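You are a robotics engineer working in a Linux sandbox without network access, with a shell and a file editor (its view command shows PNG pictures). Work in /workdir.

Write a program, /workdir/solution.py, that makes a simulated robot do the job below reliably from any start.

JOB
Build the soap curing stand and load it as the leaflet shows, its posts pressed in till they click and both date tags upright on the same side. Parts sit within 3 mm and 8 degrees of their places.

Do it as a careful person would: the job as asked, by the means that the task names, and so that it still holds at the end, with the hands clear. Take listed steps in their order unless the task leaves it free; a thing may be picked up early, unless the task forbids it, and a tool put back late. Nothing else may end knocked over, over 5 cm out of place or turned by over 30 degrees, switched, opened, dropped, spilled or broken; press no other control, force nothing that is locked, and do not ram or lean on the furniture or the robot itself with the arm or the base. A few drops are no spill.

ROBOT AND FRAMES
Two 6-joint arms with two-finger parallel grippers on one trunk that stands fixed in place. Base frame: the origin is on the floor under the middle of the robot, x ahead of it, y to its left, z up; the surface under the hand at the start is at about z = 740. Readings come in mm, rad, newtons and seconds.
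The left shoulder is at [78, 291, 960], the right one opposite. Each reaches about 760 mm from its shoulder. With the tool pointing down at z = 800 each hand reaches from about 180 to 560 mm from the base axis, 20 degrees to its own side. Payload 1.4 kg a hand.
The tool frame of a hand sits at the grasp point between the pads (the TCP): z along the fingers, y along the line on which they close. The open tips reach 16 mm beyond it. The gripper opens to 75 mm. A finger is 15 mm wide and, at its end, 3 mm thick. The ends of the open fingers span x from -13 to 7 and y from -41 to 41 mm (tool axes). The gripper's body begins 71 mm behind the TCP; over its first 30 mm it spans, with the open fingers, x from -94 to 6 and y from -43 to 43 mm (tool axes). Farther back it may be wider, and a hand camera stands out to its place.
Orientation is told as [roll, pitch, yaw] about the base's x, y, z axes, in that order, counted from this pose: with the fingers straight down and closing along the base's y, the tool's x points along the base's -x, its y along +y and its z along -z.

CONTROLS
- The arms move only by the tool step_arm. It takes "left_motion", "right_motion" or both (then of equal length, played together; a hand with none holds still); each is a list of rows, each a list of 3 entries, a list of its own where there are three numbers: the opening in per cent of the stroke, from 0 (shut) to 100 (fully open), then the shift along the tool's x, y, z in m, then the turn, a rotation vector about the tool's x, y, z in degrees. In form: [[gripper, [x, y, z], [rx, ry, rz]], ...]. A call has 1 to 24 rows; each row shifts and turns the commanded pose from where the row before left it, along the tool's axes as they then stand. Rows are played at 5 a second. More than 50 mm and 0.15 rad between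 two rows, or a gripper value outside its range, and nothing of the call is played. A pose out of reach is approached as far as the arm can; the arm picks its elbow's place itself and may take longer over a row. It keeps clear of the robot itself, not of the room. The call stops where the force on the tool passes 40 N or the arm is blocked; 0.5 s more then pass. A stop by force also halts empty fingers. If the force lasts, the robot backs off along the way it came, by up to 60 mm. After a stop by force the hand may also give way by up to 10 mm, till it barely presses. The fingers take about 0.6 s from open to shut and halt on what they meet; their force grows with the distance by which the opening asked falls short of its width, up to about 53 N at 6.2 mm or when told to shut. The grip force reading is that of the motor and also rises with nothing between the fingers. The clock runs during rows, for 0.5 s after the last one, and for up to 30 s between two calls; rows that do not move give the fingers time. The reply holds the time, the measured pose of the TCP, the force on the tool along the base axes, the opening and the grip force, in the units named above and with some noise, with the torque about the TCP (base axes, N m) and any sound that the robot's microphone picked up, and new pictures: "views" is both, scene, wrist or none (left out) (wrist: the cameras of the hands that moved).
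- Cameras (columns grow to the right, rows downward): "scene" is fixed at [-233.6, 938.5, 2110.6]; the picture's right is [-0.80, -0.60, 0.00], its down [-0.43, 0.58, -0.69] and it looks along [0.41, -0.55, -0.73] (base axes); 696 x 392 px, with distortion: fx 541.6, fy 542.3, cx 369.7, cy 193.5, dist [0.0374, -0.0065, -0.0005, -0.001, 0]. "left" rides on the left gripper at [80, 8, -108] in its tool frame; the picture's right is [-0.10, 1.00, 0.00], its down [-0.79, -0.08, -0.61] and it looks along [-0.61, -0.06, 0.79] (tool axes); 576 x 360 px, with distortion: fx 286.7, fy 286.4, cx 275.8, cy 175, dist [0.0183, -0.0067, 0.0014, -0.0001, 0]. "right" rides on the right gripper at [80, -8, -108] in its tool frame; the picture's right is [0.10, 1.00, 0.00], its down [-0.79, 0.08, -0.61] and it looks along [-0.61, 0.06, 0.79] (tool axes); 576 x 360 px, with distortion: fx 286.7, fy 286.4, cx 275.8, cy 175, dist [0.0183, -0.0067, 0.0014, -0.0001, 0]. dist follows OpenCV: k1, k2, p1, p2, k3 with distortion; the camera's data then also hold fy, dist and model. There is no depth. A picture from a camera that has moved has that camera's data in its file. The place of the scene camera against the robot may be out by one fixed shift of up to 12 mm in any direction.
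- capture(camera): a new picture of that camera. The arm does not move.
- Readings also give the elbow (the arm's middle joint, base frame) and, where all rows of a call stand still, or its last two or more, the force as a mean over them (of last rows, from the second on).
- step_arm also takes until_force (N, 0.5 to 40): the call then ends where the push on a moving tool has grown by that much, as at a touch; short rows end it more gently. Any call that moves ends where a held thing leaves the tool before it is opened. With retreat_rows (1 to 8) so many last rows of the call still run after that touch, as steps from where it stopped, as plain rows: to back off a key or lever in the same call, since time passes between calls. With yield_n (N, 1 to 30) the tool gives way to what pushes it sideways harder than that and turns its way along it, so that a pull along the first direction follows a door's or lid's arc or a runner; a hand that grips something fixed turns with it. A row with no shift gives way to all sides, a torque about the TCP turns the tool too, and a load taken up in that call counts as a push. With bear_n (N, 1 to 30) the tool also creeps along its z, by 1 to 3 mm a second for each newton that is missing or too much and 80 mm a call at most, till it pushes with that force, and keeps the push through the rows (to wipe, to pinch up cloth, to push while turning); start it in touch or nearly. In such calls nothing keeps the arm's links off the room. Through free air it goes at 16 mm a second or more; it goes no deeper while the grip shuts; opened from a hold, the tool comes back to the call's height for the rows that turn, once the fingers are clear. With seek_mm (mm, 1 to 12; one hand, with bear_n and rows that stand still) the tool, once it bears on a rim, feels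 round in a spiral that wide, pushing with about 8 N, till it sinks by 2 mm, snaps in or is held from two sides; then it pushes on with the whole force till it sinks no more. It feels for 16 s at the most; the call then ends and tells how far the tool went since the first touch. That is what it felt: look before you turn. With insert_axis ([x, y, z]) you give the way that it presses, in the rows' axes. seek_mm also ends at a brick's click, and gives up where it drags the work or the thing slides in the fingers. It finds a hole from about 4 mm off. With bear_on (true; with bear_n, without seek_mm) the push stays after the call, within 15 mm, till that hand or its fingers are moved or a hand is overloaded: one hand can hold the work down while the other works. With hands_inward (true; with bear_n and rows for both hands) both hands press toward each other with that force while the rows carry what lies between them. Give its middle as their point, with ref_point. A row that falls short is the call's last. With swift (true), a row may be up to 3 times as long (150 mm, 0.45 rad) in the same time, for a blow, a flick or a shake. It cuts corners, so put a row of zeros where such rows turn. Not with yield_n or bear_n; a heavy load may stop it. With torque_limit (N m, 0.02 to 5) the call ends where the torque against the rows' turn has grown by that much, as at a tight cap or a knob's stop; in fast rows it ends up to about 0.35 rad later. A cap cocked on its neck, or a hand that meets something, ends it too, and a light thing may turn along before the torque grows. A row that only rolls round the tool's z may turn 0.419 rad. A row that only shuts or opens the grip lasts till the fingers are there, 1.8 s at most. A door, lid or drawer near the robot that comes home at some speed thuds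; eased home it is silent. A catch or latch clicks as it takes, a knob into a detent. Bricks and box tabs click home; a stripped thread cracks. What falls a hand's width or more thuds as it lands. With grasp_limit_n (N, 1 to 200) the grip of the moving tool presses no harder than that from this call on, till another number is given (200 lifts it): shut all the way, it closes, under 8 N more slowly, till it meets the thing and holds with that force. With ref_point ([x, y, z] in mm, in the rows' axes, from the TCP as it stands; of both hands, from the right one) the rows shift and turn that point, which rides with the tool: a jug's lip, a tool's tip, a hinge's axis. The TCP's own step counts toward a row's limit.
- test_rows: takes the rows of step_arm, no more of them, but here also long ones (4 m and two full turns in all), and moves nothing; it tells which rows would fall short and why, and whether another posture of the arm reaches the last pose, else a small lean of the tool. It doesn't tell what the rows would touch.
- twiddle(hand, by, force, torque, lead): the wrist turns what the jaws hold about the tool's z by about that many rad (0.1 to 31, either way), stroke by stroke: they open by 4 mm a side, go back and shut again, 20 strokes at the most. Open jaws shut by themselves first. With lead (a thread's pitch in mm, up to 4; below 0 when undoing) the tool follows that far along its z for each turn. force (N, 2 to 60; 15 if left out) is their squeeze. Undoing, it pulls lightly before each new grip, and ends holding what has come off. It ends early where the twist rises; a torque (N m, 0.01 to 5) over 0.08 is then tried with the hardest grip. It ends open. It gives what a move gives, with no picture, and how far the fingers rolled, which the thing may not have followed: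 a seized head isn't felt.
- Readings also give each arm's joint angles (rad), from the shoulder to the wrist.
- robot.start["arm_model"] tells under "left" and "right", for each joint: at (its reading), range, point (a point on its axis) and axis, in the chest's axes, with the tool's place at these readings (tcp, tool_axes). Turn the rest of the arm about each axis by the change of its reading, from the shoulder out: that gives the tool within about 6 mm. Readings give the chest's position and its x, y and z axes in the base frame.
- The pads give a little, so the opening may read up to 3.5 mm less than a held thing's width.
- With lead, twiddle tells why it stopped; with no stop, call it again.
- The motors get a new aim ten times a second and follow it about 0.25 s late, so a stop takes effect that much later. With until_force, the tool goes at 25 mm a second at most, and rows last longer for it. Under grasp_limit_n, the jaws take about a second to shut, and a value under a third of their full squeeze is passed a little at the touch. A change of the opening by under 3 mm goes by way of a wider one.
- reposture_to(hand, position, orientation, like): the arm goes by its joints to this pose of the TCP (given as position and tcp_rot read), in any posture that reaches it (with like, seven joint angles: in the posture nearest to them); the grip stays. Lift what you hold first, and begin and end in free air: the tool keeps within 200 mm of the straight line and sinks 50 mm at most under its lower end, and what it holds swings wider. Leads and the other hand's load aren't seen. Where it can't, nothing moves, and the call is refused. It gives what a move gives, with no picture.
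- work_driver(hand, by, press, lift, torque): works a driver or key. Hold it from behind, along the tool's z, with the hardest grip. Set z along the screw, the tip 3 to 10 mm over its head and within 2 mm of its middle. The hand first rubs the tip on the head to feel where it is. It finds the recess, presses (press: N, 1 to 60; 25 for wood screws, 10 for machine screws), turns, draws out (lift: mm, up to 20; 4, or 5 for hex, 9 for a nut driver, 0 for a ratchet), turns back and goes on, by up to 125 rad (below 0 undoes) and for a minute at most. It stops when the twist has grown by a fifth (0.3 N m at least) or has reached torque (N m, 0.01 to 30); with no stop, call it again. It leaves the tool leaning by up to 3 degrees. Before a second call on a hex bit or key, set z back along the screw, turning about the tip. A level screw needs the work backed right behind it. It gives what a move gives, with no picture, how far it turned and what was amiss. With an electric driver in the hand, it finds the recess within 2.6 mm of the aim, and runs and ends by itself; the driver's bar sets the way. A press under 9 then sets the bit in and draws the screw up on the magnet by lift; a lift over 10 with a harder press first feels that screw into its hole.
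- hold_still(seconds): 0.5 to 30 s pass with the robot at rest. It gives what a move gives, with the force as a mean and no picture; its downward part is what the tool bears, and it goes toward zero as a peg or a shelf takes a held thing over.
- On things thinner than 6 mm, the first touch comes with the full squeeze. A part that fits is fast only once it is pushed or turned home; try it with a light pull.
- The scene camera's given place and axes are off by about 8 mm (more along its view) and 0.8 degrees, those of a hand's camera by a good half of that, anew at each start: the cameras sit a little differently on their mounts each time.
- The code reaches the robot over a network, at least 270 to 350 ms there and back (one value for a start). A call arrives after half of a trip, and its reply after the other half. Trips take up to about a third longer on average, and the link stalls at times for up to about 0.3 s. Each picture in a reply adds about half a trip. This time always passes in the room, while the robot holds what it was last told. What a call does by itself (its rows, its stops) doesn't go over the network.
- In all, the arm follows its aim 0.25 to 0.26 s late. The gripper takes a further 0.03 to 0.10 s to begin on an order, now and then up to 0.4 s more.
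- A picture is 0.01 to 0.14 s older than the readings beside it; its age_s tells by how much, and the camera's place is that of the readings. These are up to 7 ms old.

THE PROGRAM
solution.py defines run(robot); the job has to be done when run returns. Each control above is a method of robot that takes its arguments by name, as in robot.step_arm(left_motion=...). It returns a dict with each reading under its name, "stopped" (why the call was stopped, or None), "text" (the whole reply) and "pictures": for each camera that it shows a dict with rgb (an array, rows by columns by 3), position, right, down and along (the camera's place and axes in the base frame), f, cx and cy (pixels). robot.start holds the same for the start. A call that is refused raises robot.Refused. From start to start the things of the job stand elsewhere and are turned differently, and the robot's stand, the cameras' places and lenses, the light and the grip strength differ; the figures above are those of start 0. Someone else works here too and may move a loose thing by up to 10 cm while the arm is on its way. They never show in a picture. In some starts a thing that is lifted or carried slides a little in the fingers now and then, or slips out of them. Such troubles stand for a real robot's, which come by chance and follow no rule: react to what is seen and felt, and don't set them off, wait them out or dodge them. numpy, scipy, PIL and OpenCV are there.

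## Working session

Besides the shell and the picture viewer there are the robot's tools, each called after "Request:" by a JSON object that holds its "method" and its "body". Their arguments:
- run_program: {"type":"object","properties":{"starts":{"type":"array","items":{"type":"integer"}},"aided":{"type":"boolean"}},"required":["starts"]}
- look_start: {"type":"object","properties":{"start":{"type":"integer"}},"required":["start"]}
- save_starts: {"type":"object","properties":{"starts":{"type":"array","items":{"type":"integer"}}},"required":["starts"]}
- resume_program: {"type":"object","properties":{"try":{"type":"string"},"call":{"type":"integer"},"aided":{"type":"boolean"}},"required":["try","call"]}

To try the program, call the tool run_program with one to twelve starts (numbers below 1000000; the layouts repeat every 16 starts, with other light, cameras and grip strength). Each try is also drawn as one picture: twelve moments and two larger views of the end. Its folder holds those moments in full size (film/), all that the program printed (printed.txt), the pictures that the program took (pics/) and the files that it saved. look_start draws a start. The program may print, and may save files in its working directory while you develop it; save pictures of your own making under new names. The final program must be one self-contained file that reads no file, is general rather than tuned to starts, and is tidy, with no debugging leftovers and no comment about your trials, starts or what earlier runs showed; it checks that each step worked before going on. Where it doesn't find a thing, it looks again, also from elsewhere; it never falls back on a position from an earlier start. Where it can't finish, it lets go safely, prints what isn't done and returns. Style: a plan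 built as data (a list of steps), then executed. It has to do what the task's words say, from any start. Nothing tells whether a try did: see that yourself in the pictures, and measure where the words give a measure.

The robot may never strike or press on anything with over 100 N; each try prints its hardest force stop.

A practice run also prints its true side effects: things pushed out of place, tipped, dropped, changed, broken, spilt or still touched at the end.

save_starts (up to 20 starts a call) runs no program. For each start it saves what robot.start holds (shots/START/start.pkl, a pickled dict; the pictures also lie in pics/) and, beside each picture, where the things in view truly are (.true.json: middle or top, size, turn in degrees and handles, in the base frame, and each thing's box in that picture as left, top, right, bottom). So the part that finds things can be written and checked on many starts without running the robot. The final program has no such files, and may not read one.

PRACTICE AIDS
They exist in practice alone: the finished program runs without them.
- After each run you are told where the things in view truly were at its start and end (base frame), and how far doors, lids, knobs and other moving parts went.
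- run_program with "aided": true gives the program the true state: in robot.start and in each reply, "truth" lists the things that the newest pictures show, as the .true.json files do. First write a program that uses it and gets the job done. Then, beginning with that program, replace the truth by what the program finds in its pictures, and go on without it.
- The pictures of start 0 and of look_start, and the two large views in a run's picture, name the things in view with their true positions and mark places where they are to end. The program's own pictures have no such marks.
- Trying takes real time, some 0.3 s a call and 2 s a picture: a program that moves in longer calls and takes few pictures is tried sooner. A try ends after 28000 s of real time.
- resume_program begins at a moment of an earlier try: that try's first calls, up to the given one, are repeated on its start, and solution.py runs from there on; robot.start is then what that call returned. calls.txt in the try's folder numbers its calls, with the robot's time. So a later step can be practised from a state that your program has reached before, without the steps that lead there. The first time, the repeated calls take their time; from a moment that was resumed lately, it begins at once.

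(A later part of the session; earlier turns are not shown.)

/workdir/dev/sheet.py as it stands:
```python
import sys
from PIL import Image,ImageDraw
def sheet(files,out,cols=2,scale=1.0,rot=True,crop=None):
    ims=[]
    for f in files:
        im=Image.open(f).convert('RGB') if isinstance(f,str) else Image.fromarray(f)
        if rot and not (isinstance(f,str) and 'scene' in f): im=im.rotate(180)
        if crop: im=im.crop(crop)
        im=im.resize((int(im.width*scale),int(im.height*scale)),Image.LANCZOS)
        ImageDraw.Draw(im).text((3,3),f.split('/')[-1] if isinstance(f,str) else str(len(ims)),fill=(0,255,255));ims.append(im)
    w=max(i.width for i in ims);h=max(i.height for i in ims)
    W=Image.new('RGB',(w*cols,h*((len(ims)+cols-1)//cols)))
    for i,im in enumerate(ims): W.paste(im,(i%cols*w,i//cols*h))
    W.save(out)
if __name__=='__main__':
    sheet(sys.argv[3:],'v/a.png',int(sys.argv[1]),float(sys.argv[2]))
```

```bash
cd /workdir; cat src/70_scene.py
```

```text
# ----------------------------------------------------------------- knowing where things are

Seat = namedtuple("Seat", "kind colour tray offset")
STOCK = {("soap", "honey"): 3, ("soap", "rose"): 3, ("soap", "clay"): 3, ("soap", "charcoal"): 3,
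         ("tag", "blue"): 1, ("tag", "orange"): 1, ("post", "wood"): 4}
# Hand poses for the survey: x and y from the base (y to the arm's own side), z, yaw, lean and roll.
SURVEY = ((-200, 120, 990, -10, 0, 0), (-120, 230, 930, -75, 10, 0), (-190, 40, 920, -15, 35, 10),
          (-110, -60, 950, 65, 0, 0), (-150, 150, 925, -20, -15, -12), (-230, 100, 940, -40, 25, -15),
          (-200, 400, 1000, 0, 0, 0), (-60, 250, 1000, 45, 0, 0), (-60, 430, 980, -45, 5, 0),
          (-170, 200, 1000, 70, 0, 0))
IN_VIEW = np.array([-23.0, 0.0, 174.0])


def best_fit(pictures, thing, starts, prior, reaches, others):
    """The best of the fits from several starting poses; the first one wins a near tie."""
    fits = [fit_edges(pictures, thing, start, prior, reaches, others) for start in starts]
    return max(fits, key=lambda fit: merit(fit) * (1.15 if fit is fits[0] else 1))


def has_shifted(known, seen):
    """Whether a tray is seen farther from its known pose than the cameras can be off."""
    return norm((seen - known)[:2, 3]) > 4 or abs(heading(inverse(known)[:3, :3] @ seen[:3, 0])) > 1.2


def tipped(pose):
    """Poses of a thing that has stayed as it was, or has tipped to one side."""
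    return [pose] + [shift(way * sideways) @ moved(pose, np.r_[0, 0, 0, np.cross(Z, way) * np.radians(tilt)])
                     for way in spokes(4) @ pose[:3, :3].T for tilt, sideways in ((25, 7), (48, 10), (70, 10))]


class Scene:
    """Both arms and all that is known about the table."""

    def __init__(self, robot, seats):
        self.arms = [Arm(robot, "right", -1), Arm(robot, "left", 1)]
        self.seats, self.active = seats, self.arms[1]
        self.table, self.trays, self.things, self.lost = None, {}, [], []
        self.pressed, self.margin = set(), 22

    def others(self, thing):
        return [other for other in self.things if other is not thing]

    def holder(self, thing):
        return next((arm for arm in self.arms if arm.load is thing), None)

    def obstacles(self, but=None):
        if self.table is None:
            return Obstacles([], [(shift((500, 0, TABLE_Z)), (800, 1200, 6)), PLATFORM])
        return Obstacles(self.others(but), self.table.fixtures + self.table.holders)

    def seat_pose(self, seat):
        return self.trays[seat.tray].pose @ shift(seat.offset)

    def travel(self, arm, joints):
        """Takes a hand to joint readings over a free way, once the other hand is parked."""
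        if arm is not self.active:
            self.park(self.active)
            self.active = arm
        way = np.vstack([arm.joints, route(arm, joints, self.obstacles(arm.load), self.margin)])
        if arm.play(way[1:]):
            self.margin += 12
            reached = norm(way - arm.joints).argmin()
            arm.play(way[max(0, reached - 3):reached + 1][::-1])
            raise Trouble("the arm was stopped on its way")

    def go(self, arm, pose):
        joints, room = arm.solve(pose)
        if room < -9:
            raise Trouble("a place is out of reach")
        self.travel(arm, joints)

    def park(self, arm):
        self.travel(arm, arm.chain.solve(hand_pose((250, arm.side * 440, 1020), arm.side * 25, 12))[0])

    def first_sight(self):
        """Looks from above till base and deck are seen."""
        for side, x, y in ((0, 300, -150), (0, 260, -50), (0, 350, -240), (1, 300, 0), (0, 380, -120), (1, 260, 80)):
            arm = self.arms[side]
            arm.opening = 0
            self.go(arm, hand_pose((x, y, 1010)))
            picture = arm.look()
            trays = spot_trays(picture)
            if trays:
                return picture, trays
        raise Trouble("base and deck were not found")

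    def survey(self):
        """Looks over the table with both hands, calibrates the arms and finds all parts."""
        self.active.opening = 0
        picture, trays = self.first_sight()
        pictures = [picture]
        sightings = [sighting(picture, tray, fit) for tray, fit in zip(trays, sight_trays(picture, trays))]
        calibrate(self.arms, trays, sightings)
        for arm in self.arms:
            for x, y, z, yaw, lean, roll in SURVEY:
                wish, home = np.r_[trays[0].position[:2] + (x, arm.side * y), z], (330, arm.side * 200, 940)
                poses = [hand_pose(at, arm.side * yaw, lean, arm.side * roll) for at in np.linspace(wish, home, 11)]
                for pose in [pose for pose in poses if arm.solve(pose)[1] > 3][:1]:
                    self.go(arm, pose)
                    pictures.append(arm.look())
                    sightings += [sighting(pictures[-1], tray, fit)
                                  for tray, fit in zip(trays, sight_trays(pictures[-1], trays))
                                  if share(fit) > 0.6 and fit.support > 90]
                    calibrate(self.arms, trays, sightings)
            arm.fingertip = find_fingertip([picture for picture in pictures if picture.arm is arm])
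            calibrate(self.arms, trays, sightings)
        for picture in pictures:
            picture.update()
        for tray in trays:
            face_slot(tray, pictures)
        self.table, self.things = Table(pictures, trays[0]), list(trays)
        self.trays = {tray.kind: tray for tray in trays}
        search = Search(pictures, self.table, self.table.origin, 700)
        posts, bar = search.find_posts(self.things)
        self.things += posts
        self.table.holders += [bar] if posts else []
        self.lost = [Thing(kind, colour, shift(self.table.origin)) for (kind, colour), count in STOCK.items()
                     for _ in range(count - len(posts) * (kind == "post"))]
        self.pick_out(search, fallen=False)
        for thing in self.things[2:]:
            thing.pose = refit(pictures, thing, spread((5, 5, 3), (5, 5, 8)), (4, 3, 2, 2), self.things).pose
            if thing.kind == "tag":
                stand = level(np.r_[thing.position[:2], MAT_Z + 8], heading(thing.pose[:3, 0]))
                self.table.holders.append((stand, np.array([13.0, 19.0, 8.0])))

    def pick_out(self, search, fallen=True):
        """Takes those of the lost things into stock that a search shows."""
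        for tray in [thing for thing in self.lost if thing.kind in TRAY_TOP]:
            others = [thing for thing in self.things if not thing.seat]
            for found in search.find(tray.kind, tray.colour, 1, others, fallen):
                turns = [found.pose @ turn(Z, yaw) for yaw in (0, 180)]
                self.restore(tray, min(turns, key=lambda pose: apart(pose, tray.pose)[1]))
        for kind, colour in STOCK:
            wanted = [thing for thing in self.lost if (thing.kind, thing.colour) == (kind, colour)]
            if wanted:
                hints = [tipped(thing.pose) for thing in wanted if fallen]
                for found, thing in zip(search.find(kind, colour, len(wanted), self.things, fallen, hints), wanted):
                    self.restore(thing, found.pose)

    def restore(self, thing, pose):
        """Notes where a lost thing has been found."""
        self.lost.remove(thing)
        self.things.append(thing)
        self.note_pose(thing, pose)

    def note_pose(self, thing, pose):
        """Notes where a resting thing is, and whether that is in one of its seats."""
        if thing.kind == "base":
            pose = level(np.r_[pose[:2, 3], MAT_Z], heading(pose[:3, 0]))
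        self.carry_along(thing, pose @ inverse(thing.pose))
        thing.seat = next((seat for seat in self.seats if self.sits(thing, seat)), None)
        if thing.seat:
            self.snap(thing, thing.seat)

    def snap(self, thing, seat):
        """Notes that a thing which is about in a seat has just the seat's pose."""
        goals = [self.seat_pose(seat) @ turned for turned in SYMMETRIES[thing.kind]]
        self.carry_along(thing, min(goals, key=lambda goal: apart(goal, thing.pose)[1]) @ inverse(thing.pose))

    def carry_along(self, thing, step):
        """Notes that a thing has moved, with all that sits in it."""
        thing.pose = step @ thing.pose
        for other in self.things:
            if other.seat and other.seat.tray == thing.kind:
                self.carry_along(other, step)

    def sits(self, thing, seat, goal=None):
        """Whether a thing sits in a seat. A post only counts once it has been pressed in."""
        if seat[:2] != (thing.kind, thing.colour) or thing.kind == "post" and seat not in self.pressed:
            return False
        goal = self.seat_pose(seat) if goal is None else goal
        angle = min(apart(goal @ turned, thing.pose)[1] for turned in SYMMETRIES[thing.kind])
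        return norm(thing.position - goal[:3, 3]) < 5.5 and angle < (1.7 if thing.kind == "deck" else 9)

    def mislay(self, thing):
        """Notes that a thing isn't where it was thought to be."""
        thing.seat = None
        self.things.remove(thing)
        self.lost.append(thing)

    def look_at(self, place, count, rise=0):
        """Pictures of a place, from viewpoints as far apart as can be reached."""
        pictures, obstacles, balls, views = [], self.obstacles(), hand_balls(STROKE), []
        for arm in self.arms:
            facing = heading(place - arm.chain.shoulder)
            tools = np.array([hand_pose(place, facing + yaw, lean) @ shift(-IN_VIEW * stretch - rise * Z)
                              for yaw in range(-90, 91, 15) for lean in (-10, 5, 20, 35) for stretch in (1, 1.4)])
            joints, room = arm.solve(tools)
            good = (room > 8) & (tools[:, 2, 3] > 885) & (obstacles.clearance(arm, joints, balls, 30.0) > 25)
            views += [(arm, tool, unit((tool @ arm.eye)[:3, 3] - place)) for tool in tools[good]]

        def worth(view):
            arm, tool, direction = view
            novelty = min([norm(direction - unit(picture.pose[:3, 3] - place)) for picture in pictures] + [0.6])
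            return novelty - 0.25 * (arm is not self.active) - norm(tool[:3, 3] - place) / 900 + 0.3 * direction[2]

        for _ in range(count if views else 0):
            arm, tool, _ = max(views, key=worth)
            arm.opening = 0
            self.go(arm, tool)
            pictures.append(arm.look())
        return pictures

    def take_stock(self, pictures):
        """Refits the things that the pictures show well and returns them. Notes those that have gone.

        What sits under the deck or in a lost tray is left as it is known.
        """
        seen, deck = [], self.trays["deck"]
        for thing in sorted(self.things + self.lost, key=lambda thing: thing.kind not in TRAY_TOP):
            tray = thing.seat and self.trays[thing.seat.tray]
            if self.holder(thing) or tray in self.lost or tray and deck.seat and deck not in (thing, tray):
                continue
            near = [picture for picture in pictures if norm(picture.pose[:3, 3] - thing.position) < 430]
            fit = refit(near, thing, spread(3, 2), (5, 4, 3, 2), self.things)
            if fit.samples < (200 if thing.kind == "base" else 50):
                continue
            seen.append(thing)
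            if thing in self.lost:
                if share(fit) > SURE[thing.kind] + 0.04 * (thing.kind == "soap"):
                    self.restore(thing, fit.pose)
                    thing.vouched = True
            elif self.has_gone(thing, fit, near):
                self.mislay(thing)
            elif share(fit) > SURE[thing.kind] and (thing.kind != "base" or has_shifted(thing.pose, fit.pose)):
                self.note_pose(thing, fit.pose)
        return seen

    def has_gone(self, thing, fit, pictures):
        """Whether a thing has left its place. One that sits in a seat keeps its colour there when it tips."""
        if thing.seat and thing.kind != "post":
            return share(fit) < 0.35
        pale = thing.kind != "base" and filling(pictures, thing, self.others(thing)) < 0.7
        return share(fit) < (0.35 if pale else 0.12 if thing.kind == "post" else 0.24)

    def inspect(self, things):
        """Looks at things till each has been seen well."""
        for _ in range(3):
            if things:
                seen = self.take_stock(self.look_at(np.mean([thing.position for thing in things], 0), 2))
                things = [thing for thing in things if thing not in seen]

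    def find_lost(self):
        """Looks for lost things where they were last, then all over the table."""
        places = [self.table.origin + (x, y, 20) for y in (-440, -220, 0, 220, 440) for x in (-130, 90)]
        tried = []
        while self.lost and places:
            fresh = [thing for thing in self.lost if thing not in tried]
            places.sort(key=lambda place: -norm(place - self.lost[0].position))
            place = np.r_[fresh[0].position[:2], self.floor_under(fresh[0]) + 20] if fresh else places.pop()
            tried += fresh[:1]
            pictures = self.look_at(place, 3, 20 if fresh else 40)
            self.take_stock(pictures)
            self.pick_out(Search(pictures, self.table, place, 200, self.trays["deck"].position[2] + 110))
        if self.lost:
            raise Trouble("not found: " + ", ".join(thing.name for thing in self.lost))

    def floor_under(self, thing):
        """The height of what a thing would fall on."""
        deck = self.trays["deck"]
        return deck.position[2] if deck.covers(thing.position, 0) else MAT_Z

    def doubt(self, thing):
        """Has a thing looked for anew which one picture doesn't show, unless several have just shown it."""
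        if not thing.vouched:
            self.mislay(thing)
            raise Trouble(f"the {thing.name} is not seen in its place")

    def confirm(self, picture, thing):
        """Finds a resting thing in a close picture. Raises Trouble if it isn't about where it was.

        A tag is seen on edge, and would fit as well farther along.
        """
        steps = (0,) if thing.kind == "tag" else (0, -12, 12)
        starts = [shift((x, y, 0)) @ thing.pose for x in steps for y in steps]
        near = [other for other in self.others(thing) if norm(other.position - thing.position) < 260]
        fit = best_fit([picture], thing, starts, spread((8, 8, 2), (1.5, 1.5, 6)), (10, 7, 5, 3, 2, 2), near)
        if share(fit) > 0.36 and fit.support > 14:
            thing.pose = fit.pose
        else:
            self.doubt(thing)
        return fit

    def sight_tray(self, picture, tray, start):
        """The tray's pose as this picture has it, or None if it shows too little of it."""
        others, prior, reaches = self.others(tray), spread((3, 3, 2.5), 0.6), (8, 6, 4, 3, 2, 2)
        fit = fit_edges([picture], tray, start, prior, reaches, others)
        if share(fit) < 0.5 and fit.samples > 60:
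            starts = [shift((x, y, 0)) @ start for x in (0, -10, 10) for y in (0, -10, 10)]
            wide = best_fit([picture], tray, starts, spread((6, 6, 2.5), (0.6, 0.6, 3)), (12, 10) + reaches, others)
            fit = wide if share(wide) > max(0.5, share(fit) + 0.12) else fit
            if share(wide) < 0.33:
                self.doubt(tray)
        return fit.pose if share(fit) > 0.4 and fit.samples > 14 else None

    def soaps_astray(self, picture, tray, seen):
        """How far along a tray its soaps are seen from their pockets. They hide the edges that would tell."""
        astray, step = [], seen @ inverse(tray.pose)
        for soap in self.things:
            if soap.kind == "soap" and soap.seat and soap.seat.tray == tray.kind:
                fit = fit_edges([picture], soap, step @ soap.pose, spread((3, 3, 2), 1), (8, 6, 4, 3, 2), self.others(soap))
                if share(fit) > 0.5 and fit.samples > 20:
                    astray.append(carry(inverse(seen), fit.pose[:3, 3])[1] - soap.seat.offset[1])
        return np.median(astray) if len(astray) > 1 else 0.0
```

```bash
cd /workdir; cat src/80_job.py src/90_plan.py; cat dev/trace.py
```

```text
# ------------------------------------------------------------------------- moving things

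SQUEEZE = {"soap": 40, "tag": 40, "post": 50, "deck": 50}
# How exactly a thing has to meet its seat, along its x and y axes, and how deep the seats are.
PLAY = {"soap": (0.8, 0.8), "tag": (0.5, 1.6), "post": (0.6, 0.6), "deck": (1.2, 1.2)}
SEAT_DEPTH, ABOVE_SOAPS = 12.0, 58.0
# Slips in the fingers to look for while less than a share of the edges agrees: down, ahead and round.
SLIPS = ((0.8, (0, 6, 12, 18, -6), (0,), (0, 9, -9, 18, -18)),
         (0.6, (-10, 0, 10, 20), (-24, -12, 0, 12, 24), range(-48, 49, 12)))
TABLE_PRESS, DRAG_PRESS, PATIENCE = 7.0, 16.0, 14


class Handling:
    """One move: takes a thing and leaves it in its seat, or on the table."""

    def __init__(self, scene, move):
        self.scene, self.move, self.arm, self.thing = scene, move, move.arm, move.thing
        self.target, self.anchor, self.depth = move.target, move.arm.hold, SEAT_DEPTH
        self.between_soaps = bool(move.seat) and move.thing.kind == "tag"
        if move.seat:
            self.tray = scene.trays[move.seat.tray]
            self.in_tray = inverse(self.tray.pose) @ move.target
            self.depth -= self.in_tray[2, 3] - move.seat.offset[2]

    def carry_out(self):
        """The deck hides the base once it is held, so the base is sighted before."""
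        if self.move.grasp.width == 0:
            self.drag()
            return
        if self.thing.kind == "deck" and self.move.seat and not self.arm.load:
            self.scene.go(self.arm, shift(LIFT * Z) @ self.target @ self.move.grasp.pose)
            self.aim(self.arm.look())
        if self.arm.load or self.take():
            self.scene.go(self.arm, self.lookout())
            if self.move.seat:
                self.insert()
            else:
                self.lower()
            self.leave()

    def grasp_pose(self):
        return swung(self.thing.pose, self.move.askew) @ self.move.grasp.pose

    def widest_opening(self):
        """The fingers open wider than they must where there is room."""
        least, obstacles = opening_for(self.move.grasp.width, self.move.askew), self.scene.obstacles(self.thing)
        joints = self.arm.solve(approach_poses(self.grasp_pose())[:3])[0]
        gaps = [obstacles.clearance(self.arm, joints, hand_balls(min(STROKE, least + more))).min() for more in (0, 6, 12)]
        return min(STROKE, least + 6 * sum(gap > min(7, gaps[0] - 0.1) for gap in gaps[1:]))

    def approach(self, pose):
        """Moves gently to a pose. The joints' friction may stop the move, but not twice at one spot."""
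        arm = self.arm
        for _ in range(4):
            before = arm.pose
            stopped = arm.slide(pose, pace=5, until_force=18)
            if apart(arm.pose, pose)[0] < 4:
                return
            if not stopped:
                arm.slide(arm.pose, onward=True)
            if apart(before, arm.pose)[0] < 3:
                break
        arm.slide(backed(arm.pose, RETREAT), pace=8)
        raise Trouble(f"the fingers met something at the {self.thing.name}")

    def take(self):
        """Grips the thing and lifts it. Returns False if it stands otherwise than the move was planned for."""
        arm, thing, grasp, planned = self.arm, self.thing, self.move.grasp, self.thing.pose
        arm.opening = self.widest_opening()
        self.scene.go(arm, backed(self.grasp_pose(), BACK_OFF))
        self.scene.confirm(arm.look(), thing)
        distance, angle = apart(planned, thing.pose)
        if distance > 9 or angle > 8:
            return False
        if arm.opening - grasp.width < 9:
            self.approach(backed(self.grasp_pose(), 34))
            self.scene.confirm(arm.look(), thing)
            arm.settle(backed(self.grasp_pose(), 30), 16 * Z, 0.7)
        self.approach(self.grasp_pose())
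        astray = difference(self.grasp_pose(), arm.pose) * (1, 0, 1, 0, 1, 0)
        if thing.kind == "tag" and grasp.width > 6:
            arm.slide(shift(-TABLE_PRESS * Z) @ self.grasp_pose(), pace=3)
            astray = np.zeros(6)
        arm.grip(0, SQUEEZE[thing.kind])
        if not max(0.8, grasp.width - 4.5) < arm.width < grasp.width + 3:
            arm.grip(opening_for(grasp.width, self.move.askew))
            arm.slide(backed(arm.pose, BACK_OFF), pace=10)
            self.scene.mislay(thing)
            raise Trouble(f"the {thing.name} was not gripped well")
        self.anchor = inverse(grasp.pose @ twist(astray))
        arm.load, arm.hold, arm.span = thing, self.anchor, arm.width
        thing.seat, thing.vouched, thing.has_lain = None, False, thing.has_lain or thing.pose[2, 2] < 0.8
        arm.slide(shift(LIFT * Z) @ arm.pose, pace=7)
        return True

    def sight_load(self, picture):
        """Finds how the thing sits in the fingers, in which it may have slid or swung."""
        arm, thing, tool = self.arm, self.thing, picture.tool
        model, held = Thing(thing.kind, thing.colour, None, gripped=True), tool @ self.anchor
        prior, reaches = spread((2, 0.5, 2), (1, 2, 1), tool[:3, :3]), (8, 6, 4, 3, 2, 2)
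        near = [other for other in self.scene.others(thing) if other.kind in TRAY_TOP or other.seat]
        ahead = unit(np.cross(tool[:3, 1], Z))

        def worth(fit):
            model.pose, (distance, angle) = fit.pose, apart(held, fit.pose)
            change = np.clip(2 * distance + angle - 4, 0, 10) + 0.25 * distance + 0.8 * angle
            return 130 * fit.support / (fit.samples + 10) + 40 * filling([picture], model, near) - change

        fit = fit_edges([picture], model, held, prior, reaches, near)
        in_view = fit.samples > 22
        for enough, *slips in SLIPS:
            if in_view and share(fit) < enough - 0.2 * (thing.kind == "deck"):
                starts = [shift(side * ahead - drop * Z) @ tool @ turn(Y, swing) @ self.anchor
                          for drop, side, swing in itertools.product(*slips)]
                fit = max([fit] + [fit_edges([picture], model, start, prior, reaches, near) for start in starts], key=worth)
        if in_view and share(fit) > 0.36:
            if max(apart(held, fit.pose)) > 3:
                fit = fit_edges([picture], model, fit.pose, prior, reaches[2:], near)
                self.anchor = inverse(tool) @ fit.pose
            arm.hold = inverse(tool) @ fit.pose
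        thing.pose = tool @ arm.hold
        return fit

    def aim(self, picture):
        """Finds the seat as this picture has it, if it shows enough of the tray."""
        seen = self.scene.sight_tray(picture, self.tray, self.target @ inverse(self.in_tray))
        if seen is not None:
            lengthwise = self.scene.soaps_astray(picture, self.tray, seen) if self.between_soaps else 0
            self.target = seen @ shift(lengthwise * Y) @ self.in_tray
        return seen is not None

    def sight(self):
        """Looks at load and seat. A tag's corners only show from above the soaps."""
        picture = self.arm.look()
        self.thing.pose = picture.tool @ self.arm.hold
        if not self.between_soaps or self.height() > ABOVE_SOAPS - 14:
            self.sight_load(picture)
        if self.move.seat and self.thing.kind != "deck":
            self.aim(picture)

    def tool_at(self, height, offset=(0, 0)):
        """The tool's pose when the thing is so high above its target."""
        return shift(np.r_[offset, height]) @ self.target @ inverse(self.arm.hold)

    def height(self):
        return (self.arm.pose @ self.arm.hold)[2, 3] - self.target[2, 3]

    def sink(self, height):
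        """Moves straight down or up to a height. Returns how far the thing stays above it."""
        arm = self.arm
        aimed = (arm.aim @ arm.hold)[2, 3] - self.target[2, 3]
        arm.slide(shift((height - aimed) * Z) @ arm.aim, pace=3.5, onward=True)
        return self.height() - height

    def lookout(self):
        """The tool's pose for the first look. Above the soaps it is drawn in a little if the arm is at its limit."""
        if not self.between_soaps:
            return self.tool_at(LIFT)
        room = self.arm.solve(self.tool_at(ABOVE_SOAPS))[1]
        return self.tool_at(ABOVE_SOAPS, (np.clip(room - 14, -10, 0), 0))

    def check_room(self):
        """Makes sure that the hand can still bring the thing to its target, as it now holds it."""
        joints, room = self.arm.solve(np.array([self.tool_at(0), self.tool_at(LIFT)]))
        gap = self.scene.obstacles(self.thing).clearance(self.arm, joints, hand_balls(self.arm.width)).min()
        if room.min() < -6 or gap < -3:
            self.sink(max(LIFT, self.height()))
            raise Trouble(f"the {self.thing.name} has moved too far in the fingers")

    def line_up(self):
        """Brings the thing upright above its target, however it has come to sit in the fingers."""
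        if self.between_soaps:
            if self.height() < ABOVE_SOAPS - 14:
                self.arm.slide(self.lookout(), pace=6)
            self.sight()
            self.check_room()
            self.arm.settle(shift(-4 * Z) @ self.lookout(), self.foot(), 1.5)
            self.arm.slide(self.tool_at(LIFT), pace=5)
        for _ in range(3):
            self.sight()
            distance, angle = apart(self.tool_at(self.height()), self.arm.pose)
            if distance < 6 and angle < 4:
                return
            self.check_room()
            if self.height() < LIFT - 10:
                self.sink(LIFT)
            self.arm.slide(self.tool_at(LIFT - 4), pace=6)

    def foot(self):
        """The lowest point of the held thing, in the tool frame."""
        return carry(self.arm.hold, -FOOT[self.thing.kind] * self.target[2, :3])

    def insert(self):
        """Lowers the thing into its seat. Where it meets the rim, it looks again and tries beside."""
        arm, thing, play = self.arm, self.thing, PLAY[self.thing.kind]
        self.line_up()
        for attempt in range(11 if thing.kind == "soap" else 18):
            offset = self.target[:2, :2] @ (spokes(8)[attempt * 3 % 8, :2] * play) * max(0, attempt - 1) ** 0.5
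            arm.settle(self.tool_at(self.depth + 3.5, offset), self.foot(), np.mean(play))
            if self.push_home():
                self.check_click()
                return
            self.sink(self.depth + 4)
            if attempt % 4 == 3 or max(apart(self.tool_at(self.height(), offset), arm.pose)) > 6:
                self.sink(LIFT)
                self.line_up()
        self.sink(LIFT)
        raise Trouble(f"the {thing.name} does not go into its place")

    def push_home(self):
        """Lowers the thing by steps. Where it stays behind, a look tells the rim from the seat.

        A post has to click, or to stand the hardest push at its full depth.
        """
        arm, post = self.arm, self.thing.kind == "post"
        arm.heard, lag = "", 2.8 + max(0, 3 - arm.solve(arm.pose)[1] / 10)
        for height in self.depth - np.array((5, 10, 15, 21, 27) if post else (5, 10, 15, 19)):
            self.sink(height)
            if post and "snap" in arm.heard:
                return True
            if self.height() > max(height, 0) + lag:
                self.sight()
                if self.height() > (0.55 if self.between_soaps else 0.7) * self.depth:
                    return False
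            if height < 0 and self.height() < 0.3 * self.depth and not post:
                break
        if not post:
            self.sight()
        return self.height() < 1 + self.depth / 4 and apart(self.target, arm.pose @ arm.hold)[1] < 6

    def check_click(self):
        """A post that has lain and goes in without a click is the wrong way up. It is drawn out again."""
        arm, thing = self.arm, self.thing
        if thing.kind == "post" and thing.has_lain and "snap" not in arm.heard:
            self.sink(LIFT)
            arm.hold = arm.hold @ turn(X, 180)
            raise Trouble("the post gives no click")
        self.scene.pressed.add(self.move.seat)

    def lower(self):
        """Lowers the thing till the table bears it."""
        self.line_up()
        for height in (3, -3, -7, -11):
            if self.sink(height) > 2.5 and height < 0:
                break

    def leave(self):
        """Lets go, backs off and checks that the thing stands as it should."""
        arm, thing, seat = self.arm, self.thing, self.move.seat
        if (arm.pose - arm.aim)[2, 3] > 4.5:
            self.sink(self.height() - 2)
        astray = (arm.pose @ arm.hold - self.target)[:3, 3] * (1, 1, 0)
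        thing.pose, thing.seat, arm.load = shift(astray) @ self.target, seat, None
        if seat:
            self.scene.snap(thing, seat)
            self.target = self.target @ inverse(self.in_tray) @ inverse(self.tray.pose) @ thing.pose
            self.in_tray = inverse(self.tray.pose) @ thing.pose
        arm.grip(release_for(self.move.grasp.width))
        arm.slide(backed(arm.pose, RETREAT), pace=8)
        picture = arm.look()
        if not seat:
            self.scene.confirm(picture, thing)
            return
        if thing.kind != "deck":
            self.aim(picture)
        fit = fit_edges([picture], thing, self.target, spread(2, 2), (6, 4, 3, 2, 2), self.scene.others(thing))
        if share(fit) < 0.45 or not self.scene.sits(Thing(thing.kind, thing.colour, fit.pose), seat, self.target):
            self.scene.inspect([thing])
        self.tray.vouched = False
        if not thing.seat:
            raise Trouble(f"the {thing.name} does not sit in its place")

    def drag(self):
        """Presses the fingertips on the thing and draws it along. A standing soap falls over by that."""
        arm, thing = self.arm, self.thing
        way = shift(self.target[:3, 3] - thing.position)
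        arm.opening = 0
        self.scene.go(arm, backed(self.grasp_pose(), BACK_OFF))
        self.scene.confirm(arm.look(), thing)
        self.approach(shift(8 * Z) @ self.grasp_pose())
        arm.slide(shift(-DRAG_PRESS * Z) @ self.grasp_pose(), pace=4)
        arm.slide(way @ arm.aim, pace=4, onward=True)
        arm.slide(shift(LIFT * Z) @ arm.pose, pace=8)
        thing.pose, thing.failures, thing.vouched, thing.drags = way @ thing.pose, [], False, thing.drags + 1
        self.scene.mislay(thing)


class Job:
    """Works through the steps of a plan."""

    def __init__(self, robot, plan):
        self.scene = Scene(robot, [seat for step in plan for seat in step.seats])
        self.troubles = (Trouble, robot.Refused)

    def open_seats(self, *steps):
        """The empty seats of the first of these steps that has any."""
        for step in steps:
            seats = [seat for seat in step.seats if all(thing.seat != seat for thing in self.scene.things)]
            if seats:
                return seats
        return []

    def planner(self, thing, without=(), grazing=False):
        others = [other for other in self.scene.others(thing) if other not in without]
        return Planner(self.scene.arms, self.scene.table, thing, others, grazing)

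    def next_move(self, seats):
        """Shares the loose things out among the seats and chooses the move to make first."""
        scene, pairs, direct = self.scene, [], {}
        for arm in scene.arms:
            if arm.load:
                return self.onward_move(arm, seats)
        for kind, colour in sorted({seat[:2] for seat in seats}):
            own = [seat for seat in seats if seat[:2] == (kind, colour)]
            loose = [thing for thing in scene.things if (thing.kind, thing.colour, thing.seat) == (kind, colour, None)]
            for thing in loose:
                planner = self.planner(thing)
                for seat in own:
                    move = planner.move_to(seat, scene.seat_pose(seat), scene.active, True)
                    far = 8 + norm(thing.position - scene.seat_pose(seat)[:3, 3]) / 300
                    direct[thing, seat] = (move.cost if move else far), move
            pairs += min((list(zip(things, own)) for things in itertools.permutations(loose, len(own))),
                         key=lambda share_out: sum(direct[pair][0] for pair in share_out))
        # Far posts go in first, since near ones would be in the way.
        pairs.sort(key=lambda pair: direct[pair][0] - (pair[1].kind == "post") * scene.seat_pose(pair[1])[0, 3] / 25)
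        for thing, seat in pairs:
            cost, move = direct[thing, seat]
            if cost > REGRASP_COST:
                move = self.planner(thing).move_to(seat, scene.seat_pose(seat), scene.active, False)
            if len(thing.failures) > 3:
                move = self.planner(thing).drag_nearer() or move
            if move:
                return move
        for thing, seat in pairs:
            move = self.clearing_move(thing, seat) or self.planner(thing).drag_nearer()
            if move is None or move.thing.drags > 1:
                move = self.planner(thing, grazing=True).move_to(seat, scene.seat_pose(seat), scene.active, False) or move
            if move:
                return move
        scene.inspect([pairs[0][0]])
        raise Trouble(f"the {pairs[0][0].name} can't be taken")

    def onward_move(self, arm, seats):
        """A move for a thing that is still held: to a seat, or else to the table for a new grip."""
        scene, thing = self.scene, arm.load
        thing.pose = arm.pose @ arm.hold
        planner = self.planner(thing)
        move = cheapest(planner.move_to(seat, scene.seat_pose(seat), arm, True)
                        for seat in seats if seat[:2] == (thing.kind, thing.colour))
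        if move is None or thing.kind == "soap" or thing.kind == "deck" and len(thing.failures) % 2 == 0:
            move = planner.move_aside() or move or planner.move_aside(anyhow=True)
        if move is None:
            raise Trouble(f"there is no place for the {thing.name}")
        return move

    def clearing_move(self, thing, seat):
        """A move that takes away a loose soap which leaves the thing or the hand no room."""
        scene = self.scene
        loose = [other for other in scene.others(thing) if other.kind == "soap" and not other.seat]
        move = self.planner(thing, loose).move_to(seat, scene.seat_pose(seat), scene.active, False)
        if move:
            tools = approach_poses(np.array([swung(thing.pose, move.askew), move.target]) @ move.grasp.pose)
            joints = move.arm.solve(tools.reshape(-1, 4, 4))[0]
            balls = hand_balls(opening_for(move.grasp.width, move.askew))
            places = [thing.position, move.target[:3, 3]]
            for other in loose:
                gap = min(Obstacles([other]).clearance(move.arm, joints, balls).min(),
                          Obstacles([other]).gaps(carry(move.target, surface_points(thing))).min())
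                aside = self.planner(other).move_aside(places + [other.position]) if gap < 3 else None
                if aside:
                    return aside
        return None

    def make(self, move):
        """Makes a move, and notes how the hand stood if it fails."""
        try:
            Handling(self.scene, move).carry_out()
        except Dropped:
            raise
        except self.troubles:
            move.thing.failures.append((move.arm, move.arm.pose))
            raise

    def attempt(self, action, *arguments):
        """The result of an action, or False if something went wrong in it."""
        try:
            return action(*arguments)
        except self.troubles as trouble:
            print(f"Trying again: {trouble}")
            if isinstance(trouble, Dropped):
                self.scene.mislay(trouble.thing)
            return False

    def advance(self, steps):
        """Makes the next move for these steps. With none left, returns whether all is seen to be well."""
        scene = self.scene
        scene.find_lost()
        if self.open_seats(*steps):
            self.make(self.next_move(self.open_seats(*steps)))
            return False
        scene.inspect([thing for thing in scene.things if thing.seat in steps[-1].seats])
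        return not self.open_seats(*steps)

    def work_off(self, steps):
        """Fills the seats of the last step, and any of the steps before that have come empty."""
        most, tries = 0, 0
        while not self.attempt(self.advance, steps):
            seated = sum(bool(thing.seat) for thing in self.scene.things)
            most, tries = max(most, seated), 0 if seated > most else tries + 1
            if tries > PATIENCE:
                raise Trouble("too many tries have failed")

    def withdraw(self):
        """Sets down what a hand may still hold, and takes the hands out of the way."""
        for arm in self.scene.arms:
            if arm.load:
                self.make(self.onward_move(arm, []))
        self.scene.park(self.scene.active)
        return True


# ------------------------------------------------------------------------------ the plan

Step = namedtuple("Step", "title seats")


def pockets(tray, *colours):
    """A tray's six pockets from left to right, as seen from the side with the slot."""
    height = TRAY_TOP[tray] - POCKET_DEPTH + SOAP_HALF[2]
    return [Seat("soap", colour, tray, (0, y, height)) for colour, y in zip(colours, POCKETS_Y)]


def slot(tray, colour):
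    return [Seat("tag", colour, tray, (SLOT_X, 0, TRAY_TOP[tray] - SLOT_DEPTH + TAG_HALF[2]))]


PLAN = [
    Step("stand the lower soaps in the base",
         pockets("base", "charcoal", "clay", "charcoal", "clay", "charcoal", "clay")),
    Step("put the blue tag into the base", slot("base", "blue")),
    Step("press the four posts in till they click",
         [Seat("post", "wood", "base", (x, y, PLATE_TOP["base"] + POST_BODY / 2)) for x, y in HOLES.values()]),
    Step("set the deck on the posts, its slot above that of the base",
         [Seat("deck", "wood", "base", (0, 0, PLATE_TOP["base"] + POST_BODY))]),
    Step("stand the upper soaps in the deck",
         pockets("deck", "rose", "honey", "rose", "honey", "rose", "honey")),
    Step("put the orange tag into the deck", slot("deck", "orange")),
]


def run(robot):
    job = Job(robot, PLAN)
    try:
        job.scene.survey()
        for count in range(len(PLAN)):
            job.work_off(PLAN[:count + 1])
    except job.troubles as trouble:
        print(f"Stopped: {trouble}")
        print("Not done:", "; ".join(step.title for step in PLAN if job.open_seats(step)))
    for _ in range(4):
        if job.attempt(job.withdraw):
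            return


_run = run
_print = print
def print(*a, **k):
    if "file" in k: return _print(*a, **k)
    say("!!", *a)
    global _n
    _n += 1
    if _n < 7 or str(a[0]).startswith(("Stopped", "Not done", "END")): _print(*[str(x)[:110] for x in a])
_n = 0
STATE = open("state.pkl", "wb") if LOG else None
D = np.array([1, 1, 1, 57.3, 57.3, 57.3])
def lean_of(M): return int(np.degrees(np.arctan2(-M[2, 0], -M[2, 2])))
def snap(tag):
    sc = JOB.scene
    pickle.dump((SPY.n, tag, [a.error for a in sc.arms], [(t.kind, t.colour, t.pose, t.seat and tuple(t.seat)) for t in sc.things],
                 [(a.name, a.hold) for a in sc.arms if a.load], sc.table and dict(sc.table.__dict__)), STATE); STATE.flush()
def wrap(cls, name, before=None, after=None):
    old = getattr(cls, name)
    def new(self, *a, **k):
        keep = before(self, *a, **k) if before else None
        r = old(self, *a, **k)
        if after: after(self, keep, r, *a, **k)
        return r
    setattr(cls, name, new)
def _init(self, keep, r, *a):
    global JOB
    JOB = self
wrap(Job, "__init__", None, _init)
def _move(s):
    m = s.move; snap("move")
    say("MOVE", m.thing.name, m.thing.position, m.arm.name, "w%d lean %d>%d askew %s cost %.1f" % (m.grasp.width, lean_of(m.thing.pose @ m.grasp.pose), lean_of(m.target @ m.grasp.pose), m.askew, m.cost), "SEAT" if m.seat else "STAGE", m.target[:3, 3])
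wrap(Handling, "carry_out", _move)
wrap(Scene, "survey", None, lambda s, k, r: (snap("survey"), say("SURVEY", [(t.name, t.position.round().tolist()) for t in s.things], "lost", [t.name for t in s.lost])))
wrap(Scene, "confirm", lambda s, p, t: (snap("confirm " + t.name), t.pose)[1], lambda s, k, r, p, t: say("  confirm", t.name, step_between(k, t.pose) * D, "share %.2f n%d" % (share(r), r.samples)))
wrap(Scene, "sight_tray", lambda s, p, t, st: (snap("tray"), t.pose)[1], lambda s, k, r, p, t, st: say("  tray", None if r is None else step_between(k, r) * D))
wrap(Handling, "sight_load", lambda s, p: (snap("load"), p.tool @ s.arm.hold)[1], lambda s, k, r, p: say("  load", step_between(k, r.pose) * D, "share %.2f n%d" % (share(r), r.samples), "rel", step_between(s.target, s.thing.pose) * D))
wrap(Handling, "sink", None, lambda s, k, r, h: say("  sunk to %.0f" % h, step_between(s.target, s.arm.pose @ s.arm.hold) * D))
wrap(Handling, "push_home", None, lambda s, k, r: say("  HOME" if r else "  PECK", s.thing.name, "%.1f" % s.height(), s.arm.heard))
wrap(Scene, "mislay", lambda s, t: (snap("mislay"), say("  MISLAY", t.name, t.position)))
wrap(Scene, "take_stock", lambda s, p: (snap("stock"), {t: t.pose for t in s.things + s.lost})[1], lambda s, k, r, p: say("  STOCK", [(t.name[:6], "S" if t.seat else "L" if t in s.lost else round(float(apart(k[t], t.pose)[0]))) for t in r]))
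wrap(Scene, "pick_out", lambda s, *a, **kw: (snap("search"), list(s.lost))[1], lambda s, k, r, *a, **kw: say("  FOUND", [(t.name, t.position.round().tolist(), t.pose[2, :3].round(2).tolist(), bool(t.seat)) for t in k if t not in s.lost], "lost", [t.name for t in s.lost]))
_refit = refit
def run(robot):
    global SPY
    SPY = Spy(robot)
    try: _run(SPY)
    except Exception: say(traceback.format_exc()); _print(traceback.format_exc()[-250:])
    snap("end"); print("END calls %d cpu %.0f troubles %d seated %d" % (SPY.n, time.process_time(), _n, sum(bool(t.seat) for t in JOB.scene.things)))
```

```bash
cd /workdir; grep -n "#55[0-9] \|#56[0-9] \|#57[0-9] " runs/021_start33/log.txt | head -3; awk '/#553 /,/#580 /' runs/021_start33/log.txt | cut -c1-260; cat dev/lib.py dev/w7.py
```

```text
879:   #550 t1063/848/81 r n2  [ 576.6 -104.4  921.7] F [-4.6 -2.  -1.6] w 21.5 32.4  
880:   #551 picture right
883:   #552 t1065/850/82 r n2  [ 572.  -104.   911.5] F [ 3.8  1.1 -0.3] w 21.5 33.1  
   #553 t1067/852/82 r n2  [ 573.1 -103.3  912.2] F [6.2 2.2 0.6] w 21.5 32.4  
   #554 t1068/853/82 r n3  [ 574.2 -103.4  906.3] F [2.1 0.7 0. ] w 21.5 32.6  
  sunk to 7 [ 1.2  0.5  8.   0.1 -0.5  0.1]
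   #555 t1070/855/82 r n2  [ 573.9 -103.1  902.5] F [ 1.1  0.6 -0.6] w 21.5 32.3  
  sunk to 2 [ 0.9  0.8  4.3  0.1 -0.5  0.1]
   #556 t1071/857/82 r n2  [ 574.1 -102.6  897.8] F [ 0.2 -0.2  0.8] w 21.5 32.6  
  sunk to -3 [ 1.1  1.3 -0.4  0.2 -0.6  0. ]
   #557 picture right
  load [0.5 0.  0.  0.  0.7 0. ] share 0.81 n60 rel [ 1.8  1.2 -0.1  0.2  0.   0.1]
  tray [ 0.4  0.2 -1.3 -0.1  0.4  0.2]
  HOME rose soap -0.4 
   #558 t1073/860/82 r n1  [ 575.2 -102.8  898.3] F [-3.9 -1.3 -0.4] w 29.7 0.0  
   #559 t1075/862/82 r n5  [ 565.5 -103.   929.1] F [ 0.3  0.1 -2. ] w 29.7 0.0  
   #560 picture right
  tray [ 0.2  0.5 -0.6 -0.1  0.3  0.3]
   #561 t1077/864/82 r n6  [ 466.9  -19.  1005.7] F [-1.2 -1.2 -2.3] w 0.0 42.2  
   #562 picture right
   #563 t1081/867/82 r n9  [ 497.8 -105.  1009.4] F [-2.8  0.4 -1.8] w 0.0 42.0  
   #564 picture right
  STOCK [('deck', 'S'), ('honey ', 'S'), ('honey ', 'S'), ('honey ', 'S'), ('rose s', 'S'), ('rose s', 'S'), ('rose s', 'S')]
MOVE orange tag [ 394.9 -283.2  766.9] right w3 lean 29>29 askew 0 cost 2.3 SEAT [545.3 -22.7 878.8]
   #565 t1084/870/82 r n10  [ 397.  -300.2  840.4] F [ 2.6 -0.1 -0.3] w 25.0 0.0  
   #566 picture right
  confirm orange tag [ 0.2  1.   0.5 -0.   0.1 -7. ] share 0.37 n66
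   #567 t1088/873/83 r n12 until=18 [ 396.6 -284.2  787.3] F [-0.1 -0.4  1.6] w 25.0 0.1  
   #568 t1091/875/83 r n1 grasp=40 [ 397.9 -285.2  786.5] F [ 1.8 -0.3  0.7] w 2.9 33.3  
   #569 t1092/878/83 r n4  [ 399.8 -285.7  805.6] F [  3.5   1.9 -15. ] w 2.9 34.7  
   #570 t1097/887/83 r n18  [523.6 -50.2 960.3] F [ 2.2  1.5 -1.3] w 0.0 26.2 stopped in row 18 (right hand): the held thing left the tool; the commanded pose is now the measured one thud, thud
!! Trying again: the orange tag slipped out of the fingers
  MISLAY orange tag [523.8 -46.7 940.1]
   #571 t1102/891/83 r n21  [441.2 -23.8 937.9] F [2.  1.2 0.7] w 0.0 25.4  
   #572 picture right
   #573 t1105/894/83 r n11  [ 461.5 -109.7  939.3] F [3.6 1.4 0.5] w 0.0 26.1  
   #574 picture right
   #575 t1108/897/83 r n7  [399.4 -76.9 910.4] F [2.2 2.9 0.1] w 0.0 25.6  
   #576 picture right
  MISLAY base [583.8 -22.8 746. ]
  MISLAY honey soap [584.   55.8 879. ]
  MISLAY honey soap [ 583.5 -143.9  879. ]
  MISLAY rose soap [584.1  98.3 879. ]
  MISLAY rose soap [ 583.6 -101.4  879. ]
  STOCK [('base', 'L'), ('honey ', 'L'), ('honey ', 'L'), ('rose s', 'L'), ('rose s', 'L')]
  FOUND [('honey soap', [709.0, -139.0, 868.0], [-0.94, -0.01, -0.35], False)] lost ['orange tag', 'base', 'honey soap', 'rose soap', 'rose soap']
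   #577 t1122/918/94 r n6  [ 459.5  -52.  1010.3] F [-3.8 -2.1 -2.8] w 0.0 26.1  
   #578 picture right
   #579 t1126/921/94 r n9  [ 516.7 -135.6 1012.3] F [-2.1 -1.1 -0.1] w 0.0 25.8  
   #580 picture right
import sys,pickle,glob,time,os;sys.path.insert(0,'/workdir/dev')
exec(compile(''.join(open(f).read() for f in sorted(glob.glob('/workdir/src/*.py'))),'/workdir/v/built.py','exec'))
open('/workdir/v/built.py','w').write(''.join(open(f).read() for f in sorted(glob.glob('/workdir/src/*.py'))))
np.set_printoptions(precision=2,suppress=True,linewidth=190)
from sheet import sheet
def arms_of(st):
    class R: start=st
    return {h:Arm(R,h,k) for h,k in (('left',1),('right',-1))}
def overlay(p,things,k=2,im=None,others=()):
    if im is None: im=cv2.resize(p.rgb,None,fx=k,fy=k,interpolation=cv2.INTER_CUBIC)
    for t in things:
        pts=visible_edges(p,t,t.pose,others)[0]
        for u in p.project(pts): cv2.circle(im,tuple(int(v) for v in np.round((u+.5)*k-.5)),1 if k>2 else 0,(0,255,255),-1)
    return im
def handline(p,im,k=2):
    m=cv2.resize(p.hand,None,fx=k,fy=k);cs,_=cv2.findContours(m,cv2.RETR_LIST,cv2.CHAIN_APPROX_NONE);cv2.drawContours(im,cs,-1,(255,0,255),1);return im
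def unpack(r):
    r['pictures']={h:{**p,'rgb':cv2.imdecode(p['rgb'],1)} for h,p in r['pictures'].items()};return r
def readlog(d):
    f=open(d+'/log.pkl','rb');st=unpack(pickle.load(f));L=[]
    while True:
        try: n,k,r=pickle.load(f)
        except Exception: return st,L
        L.append((n,k,unpack(r)))
def survey_of(s):
    d='/workdir/runs/007_start%d'%s;st,L=readlog(d);A=arms_of(st);E,T=pickle.load(open(d+'/cal.pkl','rb'))
    A['right'].error,A['left'].error=E;P=[]
    for n,k,r in L:
        if n=='capture': P.append(Picture(r['pictures'][k['camera']],A[k['camera']]))
        else:
            for a in A.values(): a.note(r)
    return A,P,[Thing('base','brown',T[0]),Thing('deck','wood',T[1])],st
sys.path.insert(0,'/workdir')
def truth_things(s):
    from tr import things
    os.chdir('/workdir');out=[]
    for t in things(s%16):
        n=t['name'].split()
        if n[-1]=='soap':
            M=level(t['centre'],t['yaw']-90)
            if t['tilt']==90: M=M@turn(X,90)
            x=Thing('soap',n[1],M);x.tilt=t['tilt'];out.append(x)
        if n[-1]=='tag': x=Thing('tag',n[0],level(t['centre'],0));x.tilt=0;out.append(x)
    b=[x for x in out if x.colour=='orange'][0].position+(188,260,0)
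    for y in (229,281,333,385): x=Thing('post','wood',level((b[0]-188,b[1]+y,802),0));x.tilt=0;out.append(x)
    return out,b
def detail(p,t,pose=None,others=(),k=5,size=300):
    pose=t.pose if pose is None else pose
    pts,nr,kd=visible_edges(p,t,pose,others);c=p.project(pose[:3,3]);o=c-size/2/k
    im=cv2.warpAffine(p.rgb,np.array([[k,0,-o[0]*k],[0,k,-o[1]*k]],float),(size,size),flags=cv2.INTER_CUBIC)
    if len(pts):
        ac=unit((nr@p.pose[:3,:3])[:,:2]);px=p.project(pts);off,cl=match_edges(p,t,px,ac,kd,2)
        for u,a,f,w in zip(px,ac,off,cl):
            g=w*np.exp(-.5*(f/.6)**2);cv2.circle(im,tuple(np.round((u-o)*k).astype(int).tolist()),1,(0,255,255) if g>.5 else (255,0,0) if w<.5 else (255,255,0),-1)
    return im
class Run:
    def __init__(s,d):
        s.d=d='/workdir/runs/'+d;f=open(d+'/log.pkl','rb');s.st=unpack(pickle.load(f));s.L=[None];s.S=[]
        while True:
            try: s.L.append(pickle.load(f))
            except Exception: break
        f=open(d+'/state.pkl','rb')
        while True:
            try: s.S.append(pickle.load(f))
            except Exception: break
        s.A=arms_of(s.st);s.A['right'].error,s.A['left'].error=s.S[-1][2]
    def pic(s,n):
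        k=s.L[n][1];a=s.A[k['camera']]
        for m in range(n-1,0,-1):
            if s.L[m][0]=='step_arm': a.note(s.L[m][2]);break
        p=s.L[n][2]['pictures'][k['camera']];return Picture({**p,'rgb':cv2.imdecode(p['rgb'],1)},a)
    def snap(s,n,tag=''):
        c=[x for x in s.S if x[0]<=n and x[1].startswith(tag)];x=[y for y in c if y[0]==c[-1][0]][0]
        T=[]
        for k,c,M,seat in x[3]: T.append(Thing(k,c,M));T[-1].seat=seat and Seat(*seat)
        tab=Table.__new__(Table);tab.__dict__.update(x[5] or {});return T,dict(x[4]),tab
    def truth(s,n): return s.L[n][2].get('truth')
def grid(ims,cols,name='v/a.png'):
    h=max(i.shape[0] for i in ims);w=max(i.shape[1] for i in ims);ims=[np.pad(i,((0,h-i.shape[0]),(0,w-i.shape[1]),(0,0))) for i in ims]
    ims+=[ims[0]*0]*(-len(ims)%cols);cv2.imwrite('/workdir/'+name,np.vstack([np.hstack(ims[k:k+cols]) for k in range(0,len(ims),cols)])[...,::-1])
def label(im,t): cv2.putText(im,str(t),(4,16),0,.55,(255,255,0),2);return im
from ld import *
R=Run(sys.argv[1]);name=sys.argv[2];ims=[]
for n in map(int,sys.argv[3:]):
    p=R.pic(n);c=[x for x in R.S if x[0]<=n][-1];T,H,tab=R.snap(n)
    x=[y for y in R.S if y[0]<n][-1];T=[]
    for k,col,M,seat in x[3]: T.append(Thing(k,col,M));T[-1].seat=seat and Seat(*seat)
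    c=np.array(eval(os.environ['AT']));C=[t for t in T if name in t.name and norm(t.position-c)<50];ims.append(label(crop(p,C[:1],T,c,float(os.environ.get('K',2.5))),n))
    print(n,[(u['centre'],u['yaw'],u['tilt']) for u in R.truth(n) if name in u['name'] and norm(np.array(u['centre'])-c)<50],[(t.position,heading(t.pose[:3,0])) for t in C])
grid(ims,3)
```

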